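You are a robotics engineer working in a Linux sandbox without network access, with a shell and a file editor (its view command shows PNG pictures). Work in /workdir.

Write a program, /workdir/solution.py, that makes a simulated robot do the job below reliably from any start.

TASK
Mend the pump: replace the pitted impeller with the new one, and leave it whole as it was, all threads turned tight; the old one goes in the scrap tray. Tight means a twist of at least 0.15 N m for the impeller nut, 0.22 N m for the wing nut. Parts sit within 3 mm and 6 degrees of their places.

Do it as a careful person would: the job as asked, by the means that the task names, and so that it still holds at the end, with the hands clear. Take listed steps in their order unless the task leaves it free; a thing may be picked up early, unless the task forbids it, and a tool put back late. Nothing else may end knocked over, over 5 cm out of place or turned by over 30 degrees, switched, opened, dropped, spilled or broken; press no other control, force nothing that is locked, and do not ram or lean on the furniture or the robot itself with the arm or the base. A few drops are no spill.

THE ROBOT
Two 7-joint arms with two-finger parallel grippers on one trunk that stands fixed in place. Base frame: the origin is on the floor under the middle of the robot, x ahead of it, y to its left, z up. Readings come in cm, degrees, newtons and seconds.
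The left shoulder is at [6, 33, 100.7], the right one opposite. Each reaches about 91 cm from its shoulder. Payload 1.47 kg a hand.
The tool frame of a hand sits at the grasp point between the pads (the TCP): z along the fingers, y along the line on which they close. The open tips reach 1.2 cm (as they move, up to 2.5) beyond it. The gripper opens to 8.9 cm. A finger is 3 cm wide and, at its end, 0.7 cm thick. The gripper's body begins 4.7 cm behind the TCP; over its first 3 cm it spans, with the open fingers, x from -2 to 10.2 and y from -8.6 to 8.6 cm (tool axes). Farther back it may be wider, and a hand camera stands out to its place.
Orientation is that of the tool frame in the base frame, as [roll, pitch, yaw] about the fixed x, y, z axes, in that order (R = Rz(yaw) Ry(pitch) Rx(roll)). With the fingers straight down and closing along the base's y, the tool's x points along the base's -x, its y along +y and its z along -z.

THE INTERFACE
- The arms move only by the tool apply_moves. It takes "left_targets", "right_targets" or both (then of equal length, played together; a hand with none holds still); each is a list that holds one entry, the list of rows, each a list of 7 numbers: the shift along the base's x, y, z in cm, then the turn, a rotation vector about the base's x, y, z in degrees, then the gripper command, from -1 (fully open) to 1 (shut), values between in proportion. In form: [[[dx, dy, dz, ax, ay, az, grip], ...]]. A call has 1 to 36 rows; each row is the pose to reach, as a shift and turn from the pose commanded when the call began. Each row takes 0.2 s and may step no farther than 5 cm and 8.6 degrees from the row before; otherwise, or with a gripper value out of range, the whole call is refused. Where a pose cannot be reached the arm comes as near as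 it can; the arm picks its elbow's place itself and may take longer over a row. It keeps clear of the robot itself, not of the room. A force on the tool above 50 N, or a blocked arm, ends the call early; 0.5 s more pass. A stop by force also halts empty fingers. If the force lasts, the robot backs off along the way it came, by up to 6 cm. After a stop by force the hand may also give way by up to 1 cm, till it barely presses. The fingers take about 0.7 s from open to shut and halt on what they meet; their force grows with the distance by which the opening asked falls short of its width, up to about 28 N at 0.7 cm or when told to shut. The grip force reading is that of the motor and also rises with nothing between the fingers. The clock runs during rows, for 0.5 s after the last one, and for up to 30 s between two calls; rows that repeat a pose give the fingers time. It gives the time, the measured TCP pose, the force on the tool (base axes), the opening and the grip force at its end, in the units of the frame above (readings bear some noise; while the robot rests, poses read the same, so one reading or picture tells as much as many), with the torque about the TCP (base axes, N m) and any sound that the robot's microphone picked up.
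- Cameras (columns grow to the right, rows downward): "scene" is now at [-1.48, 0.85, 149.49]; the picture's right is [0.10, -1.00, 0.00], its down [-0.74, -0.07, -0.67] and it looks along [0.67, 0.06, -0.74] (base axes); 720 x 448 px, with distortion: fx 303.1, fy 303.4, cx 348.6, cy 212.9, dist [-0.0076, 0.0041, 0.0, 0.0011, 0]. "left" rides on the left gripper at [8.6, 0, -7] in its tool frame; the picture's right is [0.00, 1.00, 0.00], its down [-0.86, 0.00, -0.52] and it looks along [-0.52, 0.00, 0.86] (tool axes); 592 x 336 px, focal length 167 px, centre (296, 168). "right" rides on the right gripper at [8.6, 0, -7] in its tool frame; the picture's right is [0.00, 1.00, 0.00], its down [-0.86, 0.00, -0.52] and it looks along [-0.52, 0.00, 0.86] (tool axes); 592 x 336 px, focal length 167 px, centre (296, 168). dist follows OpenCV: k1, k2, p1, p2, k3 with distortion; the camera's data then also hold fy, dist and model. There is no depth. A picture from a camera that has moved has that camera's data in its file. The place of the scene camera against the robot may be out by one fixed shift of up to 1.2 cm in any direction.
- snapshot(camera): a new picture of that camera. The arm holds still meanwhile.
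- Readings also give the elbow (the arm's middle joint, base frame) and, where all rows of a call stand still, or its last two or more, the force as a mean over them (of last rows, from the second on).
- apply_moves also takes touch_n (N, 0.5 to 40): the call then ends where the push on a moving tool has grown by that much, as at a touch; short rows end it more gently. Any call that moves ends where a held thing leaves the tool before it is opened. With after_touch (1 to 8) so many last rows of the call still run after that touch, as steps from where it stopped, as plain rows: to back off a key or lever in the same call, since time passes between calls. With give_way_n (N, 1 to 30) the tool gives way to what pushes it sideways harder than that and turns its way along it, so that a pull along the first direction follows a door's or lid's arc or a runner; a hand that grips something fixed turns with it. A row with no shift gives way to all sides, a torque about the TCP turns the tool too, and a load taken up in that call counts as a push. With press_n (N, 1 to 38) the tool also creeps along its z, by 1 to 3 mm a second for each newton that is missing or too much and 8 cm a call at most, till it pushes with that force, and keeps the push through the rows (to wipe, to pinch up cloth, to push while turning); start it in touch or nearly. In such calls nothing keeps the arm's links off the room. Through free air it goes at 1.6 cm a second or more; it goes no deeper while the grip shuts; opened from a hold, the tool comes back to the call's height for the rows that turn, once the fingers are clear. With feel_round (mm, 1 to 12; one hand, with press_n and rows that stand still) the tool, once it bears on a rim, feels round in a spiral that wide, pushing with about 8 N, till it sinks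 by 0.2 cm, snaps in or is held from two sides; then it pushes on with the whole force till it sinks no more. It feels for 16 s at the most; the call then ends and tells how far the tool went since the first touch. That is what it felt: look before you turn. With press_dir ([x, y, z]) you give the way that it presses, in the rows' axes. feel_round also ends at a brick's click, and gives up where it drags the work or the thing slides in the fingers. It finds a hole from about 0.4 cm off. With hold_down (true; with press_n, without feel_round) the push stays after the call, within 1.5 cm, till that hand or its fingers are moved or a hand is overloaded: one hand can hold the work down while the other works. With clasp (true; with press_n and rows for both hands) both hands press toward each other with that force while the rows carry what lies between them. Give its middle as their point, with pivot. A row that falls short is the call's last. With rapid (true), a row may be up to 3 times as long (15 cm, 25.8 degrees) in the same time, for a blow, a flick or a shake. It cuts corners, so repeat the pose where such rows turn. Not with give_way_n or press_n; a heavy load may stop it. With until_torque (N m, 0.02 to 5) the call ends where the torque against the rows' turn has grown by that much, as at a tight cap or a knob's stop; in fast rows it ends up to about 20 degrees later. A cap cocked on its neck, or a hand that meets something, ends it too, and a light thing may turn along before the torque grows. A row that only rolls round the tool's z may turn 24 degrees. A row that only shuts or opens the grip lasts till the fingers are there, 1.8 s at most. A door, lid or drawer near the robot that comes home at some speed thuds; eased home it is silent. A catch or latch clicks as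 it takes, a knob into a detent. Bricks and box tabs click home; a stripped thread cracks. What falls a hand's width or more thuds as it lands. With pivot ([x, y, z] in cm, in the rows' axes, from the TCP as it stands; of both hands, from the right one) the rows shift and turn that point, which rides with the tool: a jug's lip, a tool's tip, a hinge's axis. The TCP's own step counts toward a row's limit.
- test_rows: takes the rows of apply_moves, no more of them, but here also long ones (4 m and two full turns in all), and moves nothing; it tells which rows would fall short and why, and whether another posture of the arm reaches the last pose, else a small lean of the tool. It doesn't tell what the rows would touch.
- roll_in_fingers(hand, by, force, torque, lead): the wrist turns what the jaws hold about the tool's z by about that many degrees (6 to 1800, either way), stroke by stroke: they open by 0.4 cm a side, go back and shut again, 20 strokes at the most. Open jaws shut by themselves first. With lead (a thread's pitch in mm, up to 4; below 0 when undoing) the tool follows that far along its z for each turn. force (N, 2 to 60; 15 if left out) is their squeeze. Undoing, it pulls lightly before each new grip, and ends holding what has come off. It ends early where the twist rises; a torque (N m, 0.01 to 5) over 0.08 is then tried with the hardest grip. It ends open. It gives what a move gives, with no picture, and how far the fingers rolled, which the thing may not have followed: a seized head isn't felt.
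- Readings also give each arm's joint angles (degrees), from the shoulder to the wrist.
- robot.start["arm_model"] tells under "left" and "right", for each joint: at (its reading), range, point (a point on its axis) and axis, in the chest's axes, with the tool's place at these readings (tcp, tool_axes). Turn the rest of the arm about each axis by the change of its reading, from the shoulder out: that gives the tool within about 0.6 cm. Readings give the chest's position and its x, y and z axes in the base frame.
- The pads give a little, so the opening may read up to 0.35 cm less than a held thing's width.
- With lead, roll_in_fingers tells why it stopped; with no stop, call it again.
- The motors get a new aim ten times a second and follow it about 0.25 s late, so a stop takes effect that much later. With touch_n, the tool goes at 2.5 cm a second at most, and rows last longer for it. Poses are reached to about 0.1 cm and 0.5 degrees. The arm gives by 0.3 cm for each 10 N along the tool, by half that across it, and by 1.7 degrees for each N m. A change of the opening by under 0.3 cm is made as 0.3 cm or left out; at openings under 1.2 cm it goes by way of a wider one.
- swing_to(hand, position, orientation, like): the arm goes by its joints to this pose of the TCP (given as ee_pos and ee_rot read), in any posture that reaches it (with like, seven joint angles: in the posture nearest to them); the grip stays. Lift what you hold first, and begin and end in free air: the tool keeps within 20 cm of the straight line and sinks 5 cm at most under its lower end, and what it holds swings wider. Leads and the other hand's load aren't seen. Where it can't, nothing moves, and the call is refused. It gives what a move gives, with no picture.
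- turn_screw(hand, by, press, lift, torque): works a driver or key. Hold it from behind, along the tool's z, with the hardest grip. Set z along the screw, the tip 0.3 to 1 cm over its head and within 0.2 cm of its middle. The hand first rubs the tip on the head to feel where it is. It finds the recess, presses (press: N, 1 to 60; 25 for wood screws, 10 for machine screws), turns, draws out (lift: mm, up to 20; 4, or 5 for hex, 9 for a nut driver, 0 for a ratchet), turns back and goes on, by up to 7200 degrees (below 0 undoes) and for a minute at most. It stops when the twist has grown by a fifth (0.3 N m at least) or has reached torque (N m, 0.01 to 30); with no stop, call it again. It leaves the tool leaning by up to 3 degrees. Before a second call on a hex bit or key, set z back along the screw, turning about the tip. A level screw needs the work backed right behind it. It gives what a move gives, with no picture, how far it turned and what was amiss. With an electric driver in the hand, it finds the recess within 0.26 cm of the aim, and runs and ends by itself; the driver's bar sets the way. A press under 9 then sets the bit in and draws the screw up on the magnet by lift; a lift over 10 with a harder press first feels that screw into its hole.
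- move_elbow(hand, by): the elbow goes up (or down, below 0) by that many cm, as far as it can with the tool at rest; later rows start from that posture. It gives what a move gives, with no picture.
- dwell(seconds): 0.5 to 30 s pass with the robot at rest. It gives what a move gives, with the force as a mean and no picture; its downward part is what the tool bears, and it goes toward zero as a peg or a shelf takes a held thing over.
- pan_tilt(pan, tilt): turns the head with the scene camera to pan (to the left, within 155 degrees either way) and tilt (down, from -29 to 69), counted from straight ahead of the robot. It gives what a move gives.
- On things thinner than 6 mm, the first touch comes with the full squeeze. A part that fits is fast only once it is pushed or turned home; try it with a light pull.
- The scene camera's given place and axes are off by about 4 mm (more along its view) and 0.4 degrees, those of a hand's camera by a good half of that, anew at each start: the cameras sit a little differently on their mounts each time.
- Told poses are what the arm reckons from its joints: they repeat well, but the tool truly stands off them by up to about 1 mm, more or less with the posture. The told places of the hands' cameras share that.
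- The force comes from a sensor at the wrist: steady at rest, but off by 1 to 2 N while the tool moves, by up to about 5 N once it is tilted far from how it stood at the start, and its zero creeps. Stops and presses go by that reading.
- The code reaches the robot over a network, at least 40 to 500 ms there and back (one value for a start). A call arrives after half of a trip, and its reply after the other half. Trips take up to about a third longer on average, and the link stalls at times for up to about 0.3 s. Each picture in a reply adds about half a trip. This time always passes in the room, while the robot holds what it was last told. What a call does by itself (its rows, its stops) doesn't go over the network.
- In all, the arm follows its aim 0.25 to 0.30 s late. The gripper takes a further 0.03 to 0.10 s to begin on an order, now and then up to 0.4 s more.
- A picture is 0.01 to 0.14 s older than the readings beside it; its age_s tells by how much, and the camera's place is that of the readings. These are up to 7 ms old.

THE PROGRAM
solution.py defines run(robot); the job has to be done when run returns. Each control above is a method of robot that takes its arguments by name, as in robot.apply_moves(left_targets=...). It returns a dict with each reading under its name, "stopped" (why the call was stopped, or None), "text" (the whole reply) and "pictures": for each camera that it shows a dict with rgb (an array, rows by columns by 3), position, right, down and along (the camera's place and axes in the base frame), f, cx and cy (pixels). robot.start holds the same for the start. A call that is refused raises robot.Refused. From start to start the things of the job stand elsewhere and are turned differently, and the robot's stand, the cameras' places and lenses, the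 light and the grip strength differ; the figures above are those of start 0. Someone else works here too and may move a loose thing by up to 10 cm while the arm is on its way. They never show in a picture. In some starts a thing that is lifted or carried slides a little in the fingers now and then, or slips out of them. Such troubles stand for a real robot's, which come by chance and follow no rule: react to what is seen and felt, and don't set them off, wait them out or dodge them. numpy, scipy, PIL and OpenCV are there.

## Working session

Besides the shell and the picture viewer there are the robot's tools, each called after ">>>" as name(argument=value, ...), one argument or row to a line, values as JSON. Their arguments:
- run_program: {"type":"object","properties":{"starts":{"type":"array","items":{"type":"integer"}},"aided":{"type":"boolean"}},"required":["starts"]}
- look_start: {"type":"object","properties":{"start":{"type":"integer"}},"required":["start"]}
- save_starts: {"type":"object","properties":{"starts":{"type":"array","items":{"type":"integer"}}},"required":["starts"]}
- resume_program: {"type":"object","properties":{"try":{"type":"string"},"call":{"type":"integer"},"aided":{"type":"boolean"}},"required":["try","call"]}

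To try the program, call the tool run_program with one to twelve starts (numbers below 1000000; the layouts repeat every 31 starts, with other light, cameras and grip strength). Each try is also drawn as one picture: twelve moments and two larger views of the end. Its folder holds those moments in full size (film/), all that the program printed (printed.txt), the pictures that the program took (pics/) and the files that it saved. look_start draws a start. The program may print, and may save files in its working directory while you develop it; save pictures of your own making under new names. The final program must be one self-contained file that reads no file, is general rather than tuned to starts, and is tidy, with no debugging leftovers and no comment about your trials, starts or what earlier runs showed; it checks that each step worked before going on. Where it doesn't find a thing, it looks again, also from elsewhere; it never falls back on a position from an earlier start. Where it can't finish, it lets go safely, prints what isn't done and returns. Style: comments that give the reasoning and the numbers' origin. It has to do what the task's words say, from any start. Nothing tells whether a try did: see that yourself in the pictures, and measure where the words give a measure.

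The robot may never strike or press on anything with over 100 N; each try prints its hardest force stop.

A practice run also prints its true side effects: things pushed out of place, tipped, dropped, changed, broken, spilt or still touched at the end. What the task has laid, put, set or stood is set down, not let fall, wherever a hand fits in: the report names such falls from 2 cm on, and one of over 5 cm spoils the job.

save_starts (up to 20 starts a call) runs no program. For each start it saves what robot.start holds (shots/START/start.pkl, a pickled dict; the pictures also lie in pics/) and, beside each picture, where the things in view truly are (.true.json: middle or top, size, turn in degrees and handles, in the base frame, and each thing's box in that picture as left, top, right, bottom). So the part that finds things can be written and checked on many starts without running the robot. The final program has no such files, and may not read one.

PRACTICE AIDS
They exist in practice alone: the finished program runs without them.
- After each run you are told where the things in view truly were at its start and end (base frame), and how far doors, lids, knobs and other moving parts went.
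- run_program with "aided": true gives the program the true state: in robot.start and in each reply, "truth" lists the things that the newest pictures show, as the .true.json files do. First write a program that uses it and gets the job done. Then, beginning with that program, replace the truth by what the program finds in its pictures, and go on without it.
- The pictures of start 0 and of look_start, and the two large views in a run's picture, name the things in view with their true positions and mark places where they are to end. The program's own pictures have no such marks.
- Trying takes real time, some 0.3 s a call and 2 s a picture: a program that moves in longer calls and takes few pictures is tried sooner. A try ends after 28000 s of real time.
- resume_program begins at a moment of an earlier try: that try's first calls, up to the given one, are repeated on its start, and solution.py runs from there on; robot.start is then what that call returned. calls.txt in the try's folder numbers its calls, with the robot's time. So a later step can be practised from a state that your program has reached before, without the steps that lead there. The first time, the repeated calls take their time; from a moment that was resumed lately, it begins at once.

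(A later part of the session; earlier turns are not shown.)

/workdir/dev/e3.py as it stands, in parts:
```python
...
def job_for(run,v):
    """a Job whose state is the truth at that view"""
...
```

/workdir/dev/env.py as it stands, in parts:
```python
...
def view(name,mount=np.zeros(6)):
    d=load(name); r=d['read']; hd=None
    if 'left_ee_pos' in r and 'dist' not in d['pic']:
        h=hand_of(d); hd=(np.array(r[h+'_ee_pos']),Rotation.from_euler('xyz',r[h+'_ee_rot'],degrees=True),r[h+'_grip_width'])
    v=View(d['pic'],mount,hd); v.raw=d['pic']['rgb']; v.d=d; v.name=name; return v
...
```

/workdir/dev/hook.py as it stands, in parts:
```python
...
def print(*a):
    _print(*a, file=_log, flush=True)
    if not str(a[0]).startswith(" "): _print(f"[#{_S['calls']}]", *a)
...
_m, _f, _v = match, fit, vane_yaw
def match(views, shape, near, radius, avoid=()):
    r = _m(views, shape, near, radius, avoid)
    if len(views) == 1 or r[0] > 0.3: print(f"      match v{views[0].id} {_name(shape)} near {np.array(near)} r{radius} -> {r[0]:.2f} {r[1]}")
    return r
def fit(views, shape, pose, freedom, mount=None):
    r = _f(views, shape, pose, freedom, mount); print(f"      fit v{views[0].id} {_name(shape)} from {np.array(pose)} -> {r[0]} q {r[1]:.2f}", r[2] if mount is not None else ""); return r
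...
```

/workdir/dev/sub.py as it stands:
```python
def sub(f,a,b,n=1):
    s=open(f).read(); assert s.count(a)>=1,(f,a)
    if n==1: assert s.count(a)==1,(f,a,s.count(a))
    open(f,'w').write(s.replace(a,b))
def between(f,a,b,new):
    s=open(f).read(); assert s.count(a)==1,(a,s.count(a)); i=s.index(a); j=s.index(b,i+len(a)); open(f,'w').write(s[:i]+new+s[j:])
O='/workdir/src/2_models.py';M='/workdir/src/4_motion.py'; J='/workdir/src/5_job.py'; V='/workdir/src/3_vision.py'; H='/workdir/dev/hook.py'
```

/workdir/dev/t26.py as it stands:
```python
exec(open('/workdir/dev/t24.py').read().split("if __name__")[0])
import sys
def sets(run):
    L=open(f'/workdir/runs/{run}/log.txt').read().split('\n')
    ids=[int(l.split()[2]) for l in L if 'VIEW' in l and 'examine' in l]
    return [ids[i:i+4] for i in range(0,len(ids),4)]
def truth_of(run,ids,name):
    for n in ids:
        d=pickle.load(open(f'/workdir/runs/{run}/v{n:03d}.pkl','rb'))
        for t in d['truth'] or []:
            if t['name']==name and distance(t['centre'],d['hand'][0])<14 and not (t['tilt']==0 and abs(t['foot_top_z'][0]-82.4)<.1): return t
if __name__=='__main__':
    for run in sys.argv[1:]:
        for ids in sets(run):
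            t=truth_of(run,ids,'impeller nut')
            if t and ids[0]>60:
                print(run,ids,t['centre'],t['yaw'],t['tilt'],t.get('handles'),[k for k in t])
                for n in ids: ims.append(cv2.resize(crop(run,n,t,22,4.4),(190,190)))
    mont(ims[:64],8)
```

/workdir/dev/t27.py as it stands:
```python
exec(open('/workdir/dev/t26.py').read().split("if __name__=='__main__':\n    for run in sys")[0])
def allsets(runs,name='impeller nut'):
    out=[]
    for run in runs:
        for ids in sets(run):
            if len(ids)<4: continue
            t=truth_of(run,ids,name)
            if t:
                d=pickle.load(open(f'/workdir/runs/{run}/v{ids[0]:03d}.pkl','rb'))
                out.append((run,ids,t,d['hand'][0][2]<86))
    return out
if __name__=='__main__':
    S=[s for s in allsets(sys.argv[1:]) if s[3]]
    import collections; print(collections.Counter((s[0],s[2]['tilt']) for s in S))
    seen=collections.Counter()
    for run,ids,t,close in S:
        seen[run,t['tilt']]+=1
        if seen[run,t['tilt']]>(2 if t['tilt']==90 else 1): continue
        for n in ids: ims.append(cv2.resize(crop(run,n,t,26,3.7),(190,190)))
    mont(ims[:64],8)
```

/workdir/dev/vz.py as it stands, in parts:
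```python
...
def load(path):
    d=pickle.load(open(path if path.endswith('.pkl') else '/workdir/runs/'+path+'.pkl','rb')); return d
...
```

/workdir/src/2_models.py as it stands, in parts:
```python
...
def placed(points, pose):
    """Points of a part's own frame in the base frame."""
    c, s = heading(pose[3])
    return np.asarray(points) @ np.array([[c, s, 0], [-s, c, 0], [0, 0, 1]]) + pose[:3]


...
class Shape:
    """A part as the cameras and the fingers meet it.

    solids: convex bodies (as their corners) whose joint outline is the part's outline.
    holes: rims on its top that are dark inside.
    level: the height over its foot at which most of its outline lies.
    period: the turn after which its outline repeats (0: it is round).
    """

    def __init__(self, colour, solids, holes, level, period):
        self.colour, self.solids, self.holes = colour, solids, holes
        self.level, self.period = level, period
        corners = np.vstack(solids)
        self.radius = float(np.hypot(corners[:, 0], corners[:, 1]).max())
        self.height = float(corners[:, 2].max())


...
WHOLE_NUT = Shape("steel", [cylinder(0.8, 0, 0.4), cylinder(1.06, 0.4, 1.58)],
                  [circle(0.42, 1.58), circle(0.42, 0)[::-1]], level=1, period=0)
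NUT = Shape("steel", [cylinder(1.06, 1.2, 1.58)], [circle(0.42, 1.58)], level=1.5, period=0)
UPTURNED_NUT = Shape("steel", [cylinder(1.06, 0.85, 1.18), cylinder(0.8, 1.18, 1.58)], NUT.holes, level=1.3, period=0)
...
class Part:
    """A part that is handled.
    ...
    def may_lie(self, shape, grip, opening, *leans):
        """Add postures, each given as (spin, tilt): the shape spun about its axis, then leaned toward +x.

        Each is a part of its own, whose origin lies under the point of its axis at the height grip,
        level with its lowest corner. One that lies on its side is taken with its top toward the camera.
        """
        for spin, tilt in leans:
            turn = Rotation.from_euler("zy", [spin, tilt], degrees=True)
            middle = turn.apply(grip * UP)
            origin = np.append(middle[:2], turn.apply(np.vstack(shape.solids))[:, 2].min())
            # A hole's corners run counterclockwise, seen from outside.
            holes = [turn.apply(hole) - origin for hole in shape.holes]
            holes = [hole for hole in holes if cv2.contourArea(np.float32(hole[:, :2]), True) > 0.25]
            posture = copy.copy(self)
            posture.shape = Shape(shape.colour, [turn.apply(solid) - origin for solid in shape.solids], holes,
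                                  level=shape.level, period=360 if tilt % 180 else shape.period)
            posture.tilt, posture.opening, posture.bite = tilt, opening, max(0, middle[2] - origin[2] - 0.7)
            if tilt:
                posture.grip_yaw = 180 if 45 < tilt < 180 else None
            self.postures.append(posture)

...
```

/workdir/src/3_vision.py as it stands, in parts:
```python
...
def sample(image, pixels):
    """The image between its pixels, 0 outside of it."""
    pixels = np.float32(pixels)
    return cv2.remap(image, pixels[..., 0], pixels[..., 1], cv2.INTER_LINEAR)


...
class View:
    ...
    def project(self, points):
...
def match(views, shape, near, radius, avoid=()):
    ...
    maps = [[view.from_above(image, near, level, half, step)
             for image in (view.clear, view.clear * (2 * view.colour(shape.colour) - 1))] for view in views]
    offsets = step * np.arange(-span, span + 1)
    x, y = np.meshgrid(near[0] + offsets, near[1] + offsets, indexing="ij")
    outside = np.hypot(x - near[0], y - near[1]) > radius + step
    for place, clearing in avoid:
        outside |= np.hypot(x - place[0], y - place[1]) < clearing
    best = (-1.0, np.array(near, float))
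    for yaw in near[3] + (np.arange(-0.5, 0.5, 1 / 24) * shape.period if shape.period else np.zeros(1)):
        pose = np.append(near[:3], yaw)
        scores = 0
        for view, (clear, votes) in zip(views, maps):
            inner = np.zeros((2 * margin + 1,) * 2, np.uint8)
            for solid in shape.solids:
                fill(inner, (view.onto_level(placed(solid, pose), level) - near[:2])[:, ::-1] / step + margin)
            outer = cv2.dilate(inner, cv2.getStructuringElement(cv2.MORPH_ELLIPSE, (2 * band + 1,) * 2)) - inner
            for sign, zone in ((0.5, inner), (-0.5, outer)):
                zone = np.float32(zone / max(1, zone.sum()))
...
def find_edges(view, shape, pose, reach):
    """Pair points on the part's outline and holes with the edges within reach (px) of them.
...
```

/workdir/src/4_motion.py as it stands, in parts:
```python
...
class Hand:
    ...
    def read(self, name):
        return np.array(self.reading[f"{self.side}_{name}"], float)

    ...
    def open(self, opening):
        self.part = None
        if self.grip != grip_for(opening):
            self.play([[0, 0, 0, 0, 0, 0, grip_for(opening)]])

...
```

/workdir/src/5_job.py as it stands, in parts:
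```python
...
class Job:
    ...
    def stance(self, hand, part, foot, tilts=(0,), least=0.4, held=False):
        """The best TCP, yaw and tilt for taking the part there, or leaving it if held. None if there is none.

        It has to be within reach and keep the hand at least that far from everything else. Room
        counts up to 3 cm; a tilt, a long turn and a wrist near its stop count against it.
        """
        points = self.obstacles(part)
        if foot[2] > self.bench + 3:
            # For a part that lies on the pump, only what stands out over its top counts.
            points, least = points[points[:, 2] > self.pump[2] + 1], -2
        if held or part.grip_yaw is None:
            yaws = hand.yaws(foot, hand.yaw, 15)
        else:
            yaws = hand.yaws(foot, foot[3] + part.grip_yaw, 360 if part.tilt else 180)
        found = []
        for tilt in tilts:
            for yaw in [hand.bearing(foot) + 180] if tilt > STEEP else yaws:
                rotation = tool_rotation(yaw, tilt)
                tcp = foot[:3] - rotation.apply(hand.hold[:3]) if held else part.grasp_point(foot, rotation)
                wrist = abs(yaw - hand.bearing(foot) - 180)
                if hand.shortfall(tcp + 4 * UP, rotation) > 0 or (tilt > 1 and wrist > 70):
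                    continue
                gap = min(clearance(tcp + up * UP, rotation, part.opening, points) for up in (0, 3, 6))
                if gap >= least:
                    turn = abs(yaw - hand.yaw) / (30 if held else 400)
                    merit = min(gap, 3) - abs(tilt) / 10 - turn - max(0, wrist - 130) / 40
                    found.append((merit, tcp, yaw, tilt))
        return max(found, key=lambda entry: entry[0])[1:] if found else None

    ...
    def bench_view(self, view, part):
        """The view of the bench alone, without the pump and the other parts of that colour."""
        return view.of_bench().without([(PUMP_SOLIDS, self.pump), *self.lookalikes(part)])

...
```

View /workdir/m.png

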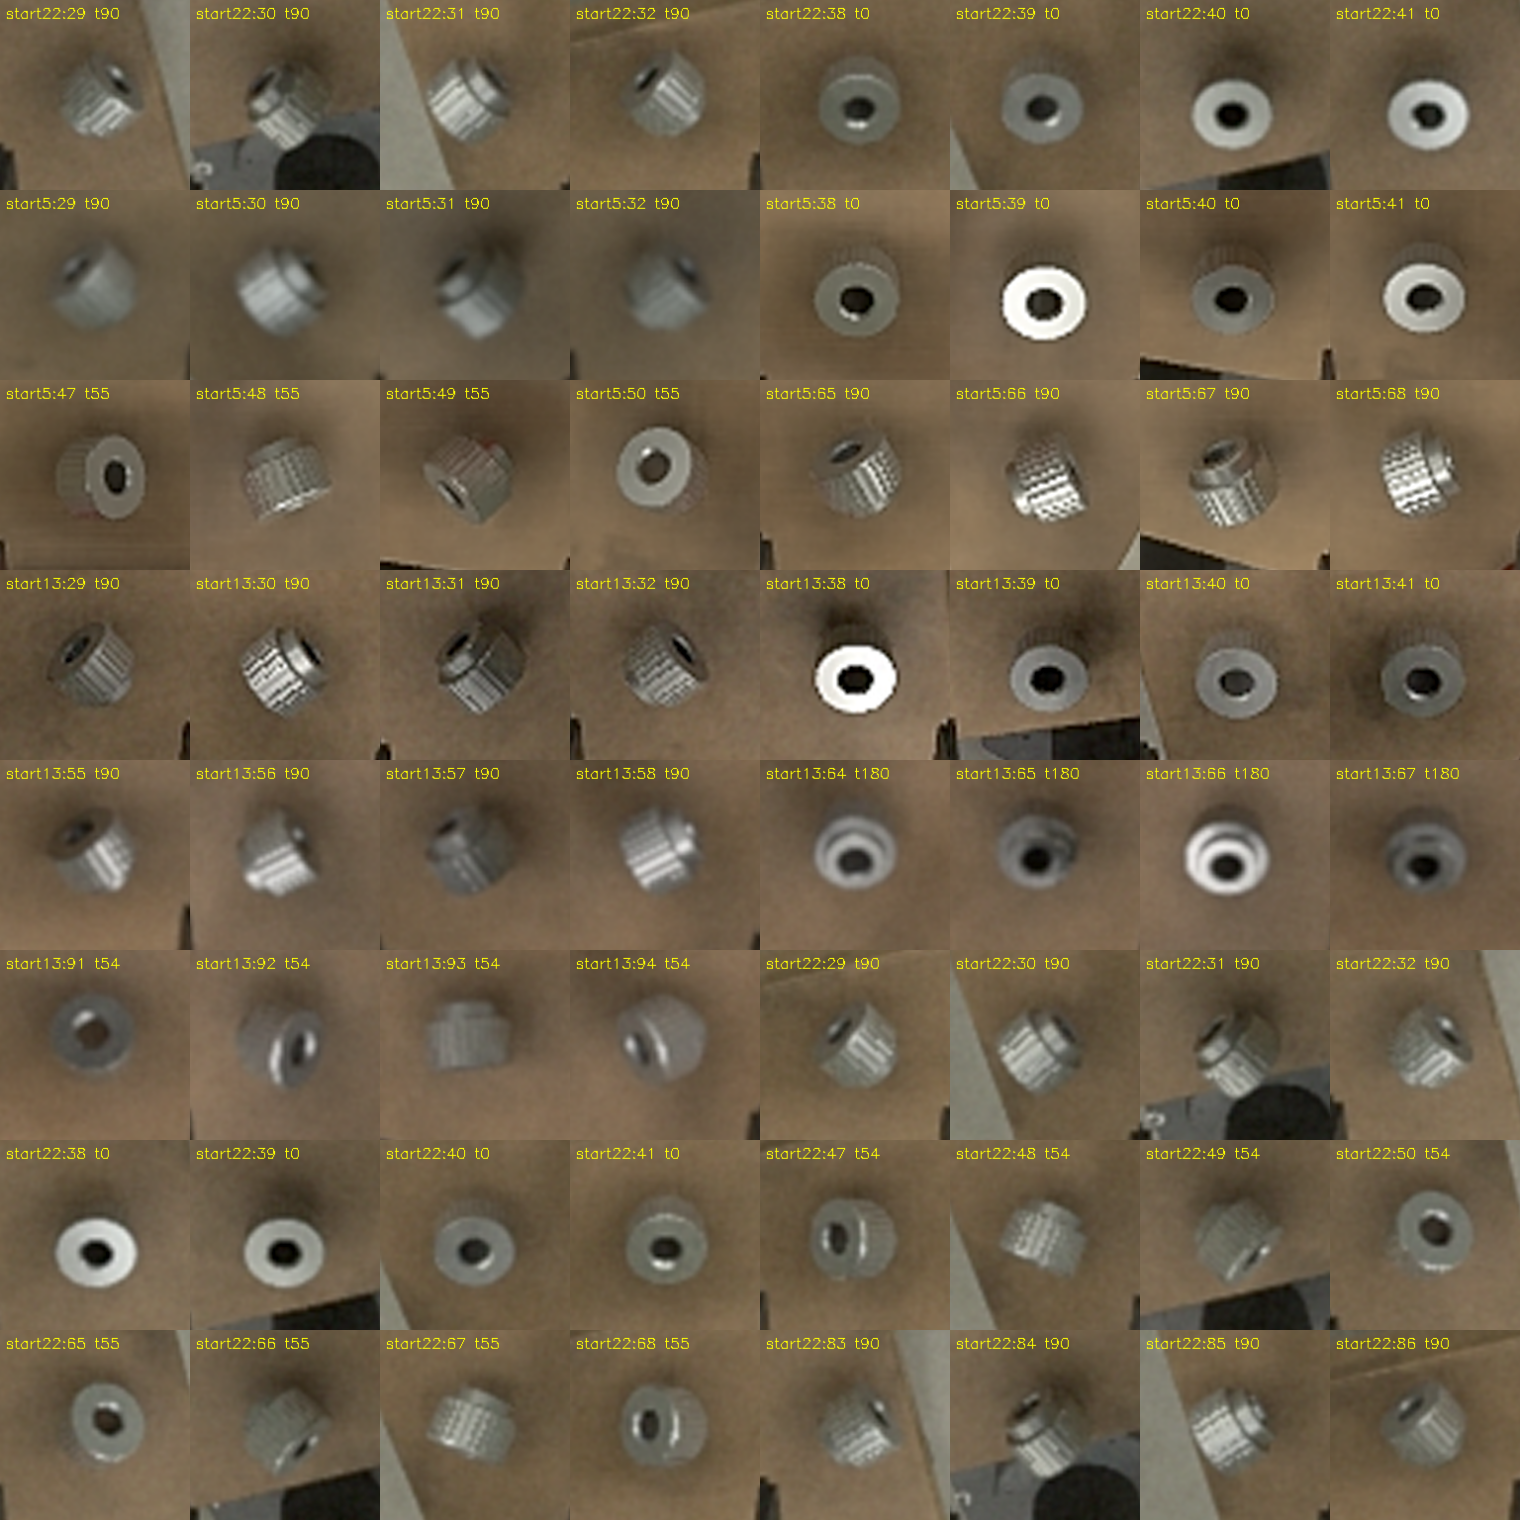

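```bash
cd /workdir; cat > /tmp/ed4.py <<'E'
exec(open('/workdir/dev/sub.py').read())
sub(O,'''            # A hole's corners run counterclockwise, seen from outside.
            holes = [turn.apply(hole) - origin for hole in shape.holes]
            holes = [hole for hole in holes if cv2.contourArea(np.float32(hole[:, :2]), True) > 0.25]
            posture = copy.copy(self)
            posture.shape = Shape(shape.colour, [turn.apply(solid) - origin for solid in shape.solids], holes,
                                  level=shape.level, period=360 if tilt % 180 else shape.period)
''','''            solids, holes = ([turn.apply(corners) - origin for corners in bodies]
                             for bodies in (shape.solids, shape.holes))
            posture = copy.copy(self)
            posture.shape = Shape(shape.colour, solids, holes, shape.level, 360 if tilt % 180 else shape.period)
''')
sub(O,'    holes: rims on its top that are dark inside.','    holes: rims that are dark inside, counterclockwise as seen from outside.')
sub(V,'''    found = []
    for index, corners in enumerate(shape.solids + shape.holes):
''','''    # A hole counts where it faces the camera and covers a few pixels.
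    holes = [hole for hole in shape.holes if cv2.contourArea(np.float32(view.project(placed(hole, pose))), True) < -6]
    found = []
    for index, corners in enumerate(shape.solids + holes):
''')
sub(V,'def match(views, shape, near, radius, avoid=()):','def match(views, shape, near, radius, avoid=(), turn=None):')
sub(V,'''    for yaw in near[3] + (np.arange(-0.5, 0.5, 1 / 24) * shape.period if shape.period else np.zeros(1)):
''','''    turn = turn or shape.period
    for yaw in near[3] + (np.arange(-turn / 2, turn / 2, shape.period / 24) if shape.period else np.zeros(1)):
''')
sub(H,'def match(views, shape, near, radius, avoid=()):\n    r = _m(views, shape, near, radius, avoid)','def match(views, shape, near, radius, avoid=(), turn=None):\n    r = _m(views, shape, near, radius, avoid, turn)')
E
python3 /tmp/ed4.py
cat > dev/t28.py <<'E'
exec(open('/workdir/dev/t27.py').read().split("if __name__=='__main__':\n    S=")[0])
from multiprocessing import Pool
def soft(views,shape,pose):
    out=[];hol=[]
    for v in views:
        p,n,px,w=find_edges(v,shape,pose,2); m=np.sum((v.project(placed(p,pose))-px)*n,1); out.append(w*np.exp(-m**2/0.7))
    return float(np.concatenate(out).mean())
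def holes(views,shape,pose):
    out=[]
    for v in views:
        L=np.log(v.rgb.sum(2)+0.1); c=0
        for h in shape.holes:
            P=placed(h,pose)
            if cv2.contourArea(np.float32(v.project(P)),True)<-6:
                m=P.mean(0); a,b=sample(L,v.project(np.array([m+0.4*(P-m),m+1.55*(P-m)]))); c=np.median(b)-np.median(a)
        out.append(np.tanh(2*c))
    return float(np.mean(out))
def one(s):
    run,ids,t,close=s; views=[rv(run,n) for n in ids]; j=job_for(run,views[0]); j.nut.pose=None
    vs=[j.bench_view(v,j.nut) for v in views] if t['centre'][2]<78 else views
    z=74.05 if t['centre'][2]<78 else 80.4
    P=Part('n',NUT,(0,0,0,0),2.2,3.4,.3); P.may_lie(NUT,1,3.6,(0,0)); P.may_lie(WHOLE_NUT,1.4,3.6,(0,57),(0,90)); P.postures.append(copy.copy(P)); P.postures[-1].shape=UPTURNED_NUT; P.postures[-1].tilt=180
    rows=[]
    for p in P.postures:
        for yaw in (0,90,180,270) if p.shape.period else (0,):
            sc,pose=match(vs,p.shape,np.array([*t['centre'][:2],z,yaw]),1.5,turn=90)
            pose,q,_=fit(vs,p.shape,pose,[.5,.5,ZF if z<78 else .5,15*bool(p.shape.period)])
            rows.append((p.tilt,pose,sc,q,soft(vs,p.shape,pose),holes(vs,p.shape,pose)))
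    return s,rows
ZF=float(sys.argv[1])
S=allsets(sys.argv[2:])
with Pool(2) as pool: R=pool.map(one,S)
pickle.dump(R,open('/tmp/R.pkl','wb'))
E
cat > dev/t29.py <<'E'
import pickle,sys,numpy as np
R=pickle.load(open('/tmp/R.pkl','rb'))
for (run,ids,t,close),rows in sorted(R,key=lambda r:(r[0][3],r[0][2]['tilt'])):
    if int(sys.argv[1])!=close: continue
    s=''
    for tilt in (0,57,90,180):
        rr=sorted([r for r in rows if r[0]==tilt],key=lambda r:-(r[4]+.5*r[5]))
        r=rr[0]; s+=f' | {tilt}: y{r[1][3]%360:3.0f} z{r[1][2]:.1f} m{r[2]:.2f} q{r[3]:.2f} s{r[4]:.2f} h{r[5]:.2f}'
        if tilt==90: s+=f' (y{rr[1][1][3]%360:3.0f} s{rr[1][4]:.2f} h{rr[1][5]:.2f})'
    print(run[2:],ids[0],t['tilt'],s)
E
time python3 dev/t28.py 0.1 025_start5 025_start10 025_start13 026_start22 027_start5 027_start13 027_start22; python3 dev/t29.py 1
```

```text
6_start22 38 0  | 0: y  0 z74.0 m0.30 q0.17 s0.11 h-0.39 | 57: y165 z74.1 m0.77 q0.49 s0.38 h-0.07 | 90: y 47 z74.1 m0.77 q0.51 s0.37 h-0.20 (y192 s0.36 h-0.27) | 180: y  0 z74.2 m0.60 q0.48 s0.37 h1.00
6_start22 48 0  | 0: y  0 z74.0 m0.31 q0.27 s0.20 h-0.03 | 57: y166 z74.1 m0.77 q0.49 s0.38 h-0.07 | 90: y302 z74.1 m0.78 q0.47 s0.35 h-0.20 (y 45 s0.36 h-0.27) | 180: y  0 z74.2 m0.60 q0.48 s0.39 h0.99
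7_start5 38 0  | 0: y  0 z74.1 m0.30 q0.27 s0.20 h-0.18 | 57: y192 z74.1 m0.72 q0.46 s0.33 h-0.12 | 90: y236 z74.1 m0.73 q0.43 s0.32 h-0.14 (y317 s0.32 h-0.36) | 180: y  0 z74.2 m0.57 q0.40 s0.29 h1.00
7_start5 56 0  | 0: y  0 z74.1 m0.32 q0.30 s0.21 h-0.20 | 57: y193 z74.1 m0.74 q0.47 s0.36 h-0.10 | 90: y240 z74.1 m0.75 q0.47 s0.35 h-0.30 (y316 s0.33 h-0.34) | 180: y  0 z74.2 m0.58 q0.48 s0.33 h1.00
7_start5 74 0  | 0: y  0 z74.1 m0.31 q0.29 s0.21 h-0.05 | 57: y195 z74.1 m0.76 q0.48 s0.34 h-0.16 | 90: y253 z74.1 m0.77 q0.47 s0.35 h-0.15 (y331 s0.32 h-0.25) | 180: y  0 z74.2 m0.59 q0.44 s0.32 h1.00
7_start5 92 0  | 0: y  0 z74.1 m0.33 q0.29 s0.21 h-0.16 | 57: y195 z74.1 m0.76 q0.47 s0.35 h-0.13 | 90: y 77 z74.1 m0.77 q0.44 s0.32 h-0.27 (y330 s0.31 h-0.28) | 180: y  0 z74.2 m0.59 q0.44 s0.30 h1.00
7_start5 110 0  | 0: y  0 z74.1 m0.33 q0.27 s0.21 h-0.18 | 57: y197 z74.1 m0.76 q0.47 s0.34 h-0.17 | 90: y329 z74.1 m0.77 q0.45 s0.33 h-0.29 (y262 s0.34 h-0.35) | 180: y  0 z74.2 m0.60 q0.44 s0.32 h1.00
7_start13 38 0  | 0: y  0 z74.1 m0.30 q0.30 s0.23 h-0.07 | 57: y293 z74.1 m0.70 q0.42 s0.23 h0.65 | 90: y210 z74.1 m0.71 q0.45 s0.34 h-0.16 (y121 s0.34 h-0.33) | 180: y  0 z74.2 m0.56 q0.49 s0.35 h0.99
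7_start13 46 0  | 0: y  0 z74.1 m0.38 q0.30 s0.20 h-0.29 | 57: y239 z74.0 m0.76 q0.41 s0.28 h0.23 | 90: y149 z74.0 m0.78 q0.39 s0.26 h-0.19 (y320 s0.26 h-0.29) | 180: y  0 z74.1 m0.63 q0.50 s0.38 h0.97
7_start13 82 0  | 0: y  0 z74.2 m0.38 q0.20 s0.16 h0.39 | 57: y  1 z74.1 m0.78 q0.35 s0.26 h0.27 | 90: y332 z74.0 m0.80 q0.39 s0.28 h-0.22 (y253 s0.29 h-0.33) | 180: y  0 z74.1 m0.65 q0.56 s0.40 h0.98
7_start22 38 0  | 0: y  0 z74.0 m0.30 q0.24 s0.16 h-0.09 | 57: y164 z74.1 m0.76 q0.49 s0.37 h-0.09 | 90: y 36 z74.1 m0.76 q0.45 s0.33 h-0.21 (y194 s0.34 h-0.34) | 180: y  0 z74.2 m0.59 q0.44 s0.36 h0.99
7_start22 56 0  | 0: y  0 z74.0 m0.29 q0.23 s0.20 h0.07 | 57: y308 z74.1 m0.75 q0.41 s0.27 h0.31 | 90: y 46 z74.1 m0.76 q0.47 s0.35 h-0.27 (y212 s0.34 h-0.32) | 180: y  0 z74.2 m0.59 q0.49 s0.38 h1.00
7_start22 74 0  | 0: y  0 z74.1 m0.31 q0.18 s0.13 h-0.43 | 57: y309 z74.1 m0.76 q0.40 s0.27 h0.42 | 90: y 34 z74.1 m0.77 q0.49 s0.34 h-0.22 (y299 s0.33 h-0.29) | 180: y  0 z74.2 m0.60 q0.53 s0.40 h1.00
7_start22 92 0  | 0: y  0 z74.1 m0.30 q0.29 s0.21 h-0.03 | 57: y309 z74.1 m0.76 q0.39 s0.26 h0.43 | 90: y 34 z74.1 m0.78 q0.45 s0.33 h-0.33 (y302 s0.33 h-0.32) | 180: y  0 z74.2 m0.60 q0.50 s0.39 h1.00
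7_start22 110 0  | 0: y  0 z74.1 m0.30 q0.26 s0.21 h0.05 | 57: y166 z74.1 m0.77 q0.48 s0.38 h-0.09 | 90: y 46 z74.1 m0.77 q0.49 s0.35 h-0.31 (y 31 s0.34 h-0.32) | 180: y  0 z74.2 m0.59 q0.46 s0.37 h0.99
7_start22 119 0  | 0: y  0 z74.0 m0.30 q0.26 s0.20 h0.03 | 57: y346 z74.1 m0.75 q0.41 s0.30 h0.17 | 90: y302 z74.1 m0.77 q0.47 s0.34 h-0.20 (y 46 s0.37 h-0.26) | 180: y  0 z74.2 m0.60 q0.47 s0.38 h0.99
7_start13 91 54  | 0: y  0 z74.1 m0.53 q0.40 s0.30 h0.13 | 57: y217 z73.9 m0.75 q0.58 s0.40 h0.29 | 90: y147 z74.0 m0.73 q0.43 s0.30 h-0.05 (y328 s0.27 h-0.03) | 180: y  0 z74.0 m0.65 q0.42 s0.29 h-0.05
7_start22 47 54  | 0: y  0 z74.1 m0.42 q0.21 s0.17 h0.10 | 57: y226 z74.1 m0.87 q0.87 s0.68 h0.63 | 90: y304 z74.1 m0.82 q0.49 s0.35 h-0.08 (y211 s0.34 h-0.07) | 180: y  0 z74.1 m0.71 q0.43 s0.30 h-0.06
7_start22 128 54  | 0: y  0 z74.1 m0.43 q0.25 s0.19 h0.05 | 57: y208 z74.1 m0.85 q0.79 s0.63 h0.52 | 90: y209 z74.1 m0.79 q0.41 s0.30 h-0.02 (y314 s0.34 h-0.16) | 180: y  0 z74.1 m0.67 q0.44 s0.31 h-0.17
7_start5 47 55  | 0: y  0 z74.1 m0.38 q0.24 s0.16 h0.01 | 57: y134 z74.1 m0.76 q0.80 s0.59 h0.68 | 90: y143 z74.1 m0.72 q0.41 s0.29 h0.10 (y 29 s0.29 h-0.07) | 180: y  0 z74.0 m0.65 q0.31 s0.22 h-0.02
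7_start22 65 55  | 0: y  0 z74.1 m0.43 q0.27 s0.21 h0.08 | 57: y225 z74.1 m0.86 q0.87 s0.70 h0.69 | 90: y212 z74.1 m0.81 q0.49 s0.35 h0.12 (y122 s0.35 h-0.10) | 180: y  0 z74.1 m0.70 q0.41 s0.29 h-0.20
6_start22 29 90  | 0: y  0 z74.1 m0.34 q0.13 s0.10 h-0.11 | 57: y218 z74.1 m0.75 q0.54 s0.39 h0.19 | 90: y209 z74.1 m0.78 q0.66 s0.46 h0.63 (y219 s0.42 h0.44) | 180: y  0 z74.2 m0.67 q0.37 s0.26 h-0.31
7_start5 29 90  | 0: y  0 z74.1 m0.36 q0.20 s0.13 h-0.03 | 57: y203 z74.1 m0.77 q0.48 s0.34 h0.18 | 90: y182 z74.1 m0.79 q0.64 s0.49 h0.43 (y286 s0.37 h-0.12) | 180: y  0 z74.2 m0.65 q0.43 s0.32 h-0.31
7_start5 65 90  | 0: y  0 z74.1 m0.35 q0.24 s0.14 h0.07 | 57: y250 z74.1 m0.74 q0.46 s0.33 h0.04 | 90: y223 z74.1 m0.78 q0.60 s0.44 h0.35 (y117 s0.27 h-0.15) | 180: y  0 z74.2 m0.66 q0.39 s0.27 h-0.37
7_start5 83 90  | 0: y  0 z74.1 m0.37 q0.23 s0.15 h-0.17 | 57: y189 z74.1 m0.78 q0.55 s0.38 h0.15 | 90: y168 z74.1 m0.80 q0.74 s0.55 h0.54 (y358 s0.39 h0.02) | 180: y  0 z74.2 m0.69 q0.43 s0.31 h-0.40
7_start5 101 90  | 0: y  0 z74.1 m0.37 q0.22 s0.14 h-0.12 | 57: y188 z74.1 m0.77 q0.54 s0.39 h0.11 | 90: y163 z74.1 m0.80 q0.72 s0.52 h0.47 (y271 s0.37 h-0.10) | 180: y  0 z74.2 m0.70 q0.45 s0.33 h-0.38
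7_start5 119 90  | 0: y  0 z74.1 m0.37 q0.19 s0.11 h-0.18 | 57: y187 z74.1 m0.78 q0.54 s0.40 h0.06 | 90: y166 z74.1 m0.81 q0.75 s0.53 h0.71 (y266 s0.39 h-0.11) | 180: y  0 z74.2 m0.70 q0.46 s0.34 h-0.36
7_start13 29 90  | 0: y  0 z74.1 m0.33 q0.23 s0.16 h0.13 | 57: y204 z74.1 m0.74 q0.52 s0.39 h0.15 | 90: y192 z74.1 m0.76 q0.75 s0.60 h0.85 (y 11 s0.49 h0.38) | 180: y  0 z74.2 m0.66 q0.48 s0.34 h-0.37
7_start13 55 90  | 0: y  0 z74.1 m0.43 q0.30 s0.17 h-0.12 | 57: y232 z74.0 m0.74 q0.42 s0.31 h0.03 | 90: y246 z74.0 m0.77 q0.48 s0.33 h0.11 (y131 s0.32 h-0.23) | 180: y  0 z74.1 m0.71 q0.44 s0.30 h-0.49
7_start13 73 90  | 0: y  0 z74.1 m0.43 q0.30 s0.17 h-0.48 | 57: y210 z74.0 m0.76 q0.47 s0.29 h-0.13 | 90: y345 z74.0 m0.77 q0.52 s0.37 h0.38 (y138 s0.31 h-0.03) | 180: y  0 z74.0 m0.71 q0.57 s0.40 h-0.43
7_start22 29 90  | 0: y  0 z74.1 m0.32 q0.24 s0.13 h-0.04 | 57: y343 z74.1 m0.74 q0.46 s0.32 h-0.02 | 90: y208 z74.1 m0.76 q0.61 s0.44 h0.28 (y214 s0.42 h0.19) | 180: y  0 z74.2 m0.65 q0.38 s0.27 h-0.29
7_start22 83 90  | 0: y  0 z74.1 m0.34 q0.21 s0.11 h-0.03 | 57: y219 z74.1 m0.74 q0.49 s0.38 h0.21 | 90: y205 z74.1 m0.76 q0.58 s0.42 h-0.14 (y214 s0.39 h-0.10) | 180: y  0 z74.1 m0.67 q0.43 s0.31 h-0.36
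7_start22 101 90  | 0: y  0 z74.1 m0.37 q0.21 s0.13 h-0.37 | 57: y220 z74.1 m0.74 q0.59 s0.39 h0.20 | 90: y214 z74.1 m0.77 q0.59 s0.40 h0.19 (y197 s0.39 h0.13) | 180: y  0 z74.1 m0.67 q0.41 s0.30 h-0.25
7_start13 64 180  | 0: y  0 z74.2 m0.55 q0.37 s0.28 h0.51 | 57: y 28 z74.0 m0.68 q0.39 s0.26 h0.27 | 90: y146 z74.0 m0.69 q0.39 s0.27 h0.19 (y326 s0.26 h-0.10) | 180: y  0 z73.9 m0.64 q0.70 s0.45 h1.00
real	1m40.207s
user	3m13.445s
sys	0m1.134s
```

```bash
cd /workdir && ls && wc -l src/* && cat build.sh scen.sh && cat src/1_head.py src/2_models.py
```

```text
build.sh
dev
lib0.py
m.png
m2.png
mont.py
pics
runs
scen.sh
shots
solution.py
src
start0
summ.py
   15 src/1_head.py
  143 src/2_models.py
  369 src/3_vision.py
  220 src/4_motion.py
  750 src/5_job.py
 1497 total
#!/bin/bash
# build.sh [debug [python line to append]]
cd /workdir; cat src/[1-9]_*.py > solution.py; [ "$1" = debug ] && cat dev/hook.py >> solution.py; [ -n "$2" ] && echo "$2" >> solution.py
python3 -m pyflakes solution.py 2>/dev/null; python3 -c "import ast;ast.parse(open('/workdir/solution.py').read())"; wc -l solution.py
#!/bin/bash
cd /workdir; ./build.sh debug; cat dev/scen.py >> solution.py; echo "$1" >> solution.py
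"""Replace the pitted impeller of the coolant pump with the new one.

The order is that of the leaflet: wing nuts, cover, impeller nut and old impeller come off; the new
impeller, its nut, the cover and the wing nuts go on. Parts wait on the bench in between.

Lengths are in cm, angles in degrees, all in the robot's base frame. A pose is (x, y, z, yaw) of the
middle of a part's foot.
"""
import copy

import cv2
import numpy as np
from scipy.optimize import least_squares
from scipy.spatial.transform import Rotation


# ----------------------------------------------------------------------------------------------
# Geometry helpers and the shapes of the parts
# ----------------------------------------------------------------------------------------------

UP = np.array([0.0, 0.0, 1.0])


def wrap(angle, period=360.0):
    """The angle brought within half a period of zero."""
    return (angle + period / 2) % period - period / 2


def heading(angle):
    return np.array([np.cos(np.radians(angle)), np.sin(np.radians(angle))])


def distance(a, b):
    """Distance on the bench, heights aside."""
    return float(np.hypot(a[0] - b[0], a[1] - b[1]))


def placed(points, pose):
    """Points of a part's own frame in the base frame."""
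    c, s = heading(pose[3])
    return np.asarray(points) @ np.array([[c, s, 0], [-s, c, 0], [0, 0, 1]]) + pose[:3]


def finger_reach(opening):
    """How far the fingertips stand beyond the TCP: they swing on 5.5 cm links."""
    return np.sqrt(5.467 ** 2 - (opening / 2 - 0.935) ** 2) - 3.0


def circle(radius, z, x=0.0, corners=48, start=0.0):
    return np.array([[x, 0, z] + radius * np.append(heading(start + 360 * i / corners), 0)
                     for i in range(corners)])


def cylinder(radius, foot, top, x=0.0):
    return np.vstack([circle(radius, foot, x), circle(radius, top, x)])


def box(xs, ys, zs):
    return np.array([[x, y, z] for x in xs for y in ys for z in zs], float)


class Shape:
    """A part as the cameras and the fingers meet it.

    solids: convex bodies (as their corners) whose joint outline is the part's outline.
    holes: rims that are dark inside, counterclockwise as seen from outside.
    level: the height over its foot at which most of its outline lies.
    period: the turn after which its outline repeats (0: it is round).
    """

    def __init__(self, colour, solids, holes, level, period):
        self.colour, self.solids, self.holes = colour, solids, holes
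        self.level, self.period = level, period
        corners = np.vstack(solids)
        self.radius = float(np.hypot(corners[:, 0], corners[:, 1]).max())
        self.height = float(corners[:, 2].max())


# The sizes below were measured in close pictures of the parts; rounded edges count as a little less.
STUD_SPAN = 6.8
WING = np.array([[x, y, z] for y in (-0.17, 0.17)
                 for x, z in ((0.6, 0.25), (0.96, 0.25), (1.88, 1.3), (1.82, 2.04), (1.56, 2.2), (0.6, 1.24))])
WING_NUT = Shape("brass", [np.vstack([circle(0.8, 0), circle(0.68, 1.27)]), WING, WING * [-1, 1, 1]],
                 [circle(0.41, 1.27)], level=1.2, period=180)
COVER = Shape("steel", [np.vstack([cylinder(5.36, 0.43, 0.88), cylinder(1.17, 0.43, 0.88, STUD_SPAN),
                                   cylinder(1.17, 0.43, 0.88, -STUD_SPAN)]), cylinder(2.1, 0.88, 3.55)],
              [circle(1.5, 3.54)], level=0.9, period=180)
# The nut has a collar at its foot. Standing, its bright side mirrors the bench, so that only its upper
# part has an outline to rely on.
WHOLE_NUT = Shape("steel", [cylinder(0.8, 0, 0.4), cylinder(1.06, 0.4, 1.58)],
                  [circle(0.42, 1.58), circle(0.42, 0)[::-1]], level=1, period=0)
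NUT = Shape("steel", [cylinder(1.06, 1.2, 1.58)], [circle(0.42, 1.58)], level=1.5, period=0)
UPTURNED_NUT = Shape("steel", [cylinder(1.06, 0.85, 1.18), cylinder(0.8, 1.18, 1.58)], NUT.holes, level=1.3, period=0)
NEW_IMPELLER, OLD_IMPELLER = (
    Shape(colour, [cylinder(3.78, 0, 0.23), cylinder(1.08, 0.23, 2.55)],
          [circle(0.585, 2.52, corners=6, start=30)], level=0.2, period=0) for colour in ("brass", "rust"))
TRAY = Shape("red", [box((-7.9, 7.9), (-6.4, 6.4), (0, 3))], [], level=2, period=180)
TRAY_FLOOR = 0.4
TRAY_RIM = np.vstack([box((-8, 8), np.linspace(-6.5, 6.5, 11), (3,)), box(np.linspace(-8, 8, 13), (-6.5, 6.5), (3,))])

# The pump's pose is that of its cover. It stands this high over the bench; the boss is its top.
PUMP_HEIGHT = 7.4
BOSS_TOP = 3.6
STUD_TOP = 1.75
# The pump's body: housing, ears, the spout or the junction box on either side, and the foot plate.
PUMP_SOLIDS = [cylinder(5.6, -PUMP_HEIGHT, 0.5), box((-8.7, 8.7), (-1.2, 1.2), (-1, 0.5)),
               box((-STUD_SPAN, STUD_SPAN), (-0.4, 0.4), (0, STUD_TOP)), box((-3.2, 3.2), (-7.9, 7.9), (-3, -0.2)),
               box((-6.2, 6.2), (-6.2, 6.2), (-PUMP_HEIGHT, -6.2))]
# Points on its upper side, for keeping clear.
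PUMP_BODY = np.vstack([circle(5.6, 0.5), box(np.linspace(-8.7, 8.7, 13), (-1.2, 1.2), (0.5,)),
                       box((-STUD_SPAN, 0, STUD_SPAN), (0,), (STUD_TOP,)),
                       box(np.linspace(-3.2, 3.2, 5), (-7.9, -6.7, 6.7, 7.9), (-0.2,)),
                       box(np.linspace(-6.2, 6.2, 9), np.linspace(-6.2, 6.2, 9), (-6.2,))])
# Both threads are right-handed M8 x 1.25: a nut is free once its foot is about level with the tip.
LEAD = 0.125 / 360


class Part:
    """A part that is handled.

    seat: its pose on the pump, in the pump's frame.
    width: the opening read when it is held; opening: the one to come down on it with.
    bite: how high over its foot the fingertips end. That keeps them 0.2 cm or more off what it sits on.
    grip_yaw: the hand's yaw against the part's, give or take half a turn (None: any).
    thread: how far its foot rises before it is free; tight: the twist that the task asks for.
    """

    def __init__(self, name, shape, seat, width, opening, bite, grip_yaw=None, thread=0.0, tight=0.0):
        self.name, self.shape, self.seat = name, shape, np.array(seat, float)
        self.width, self.opening, self.bite, self.grip_yaw = width, opening, bite, grip_yaw
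        self.thread, self.tight = thread, tight
        self.pose = None  # where it was last seen or let go
        self.upright, self.tilt = self, 0
        self.postures = []  # how it may lie after a fall

    def may_lie(self, shape, grip, opening, *leans):
        """Add postures, each given as (spin, tilt): the shape spun about its axis, then leaned toward +x.

        Each is a part of its own, whose origin lies under the point of its axis at the height grip,
        level with its lowest corner. One that lies on its side is taken with its top toward the camera.
        """
        for spin, tilt in leans:
            turn = Rotation.from_euler("zy", [spin, tilt], degrees=True)
            middle = turn.apply(grip * UP)
            origin = np.append(middle[:2], turn.apply(np.vstack(shape.solids))[:, 2].min())
            solids, holes = ([turn.apply(corners) - origin for corners in bodies]
                             for bodies in (shape.solids, shape.holes))
            posture = copy.copy(self)
            posture.shape = Shape(shape.colour, solids, holes, shape.level, 360 if tilt % 180 else shape.period)
            posture.tilt, posture.opening, posture.bite = tilt, opening, max(0, middle[2] - origin[2] - 0.7)
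            if tilt:
                posture.grip_yaw = 180 if 45 < tilt < 180 else None
            self.postures.append(posture)

    def grasp_point(self, foot, rotation):
        """The TCP for taking it there. The corner of a tilted finger, 1.5 cm off its middle, dips."""
        along = rotation.apply(UP)
        return foot[:3] + UP * (self.bite + 1.5 * np.hypot(*along[:2])) - finger_reach(self.width) * along
```

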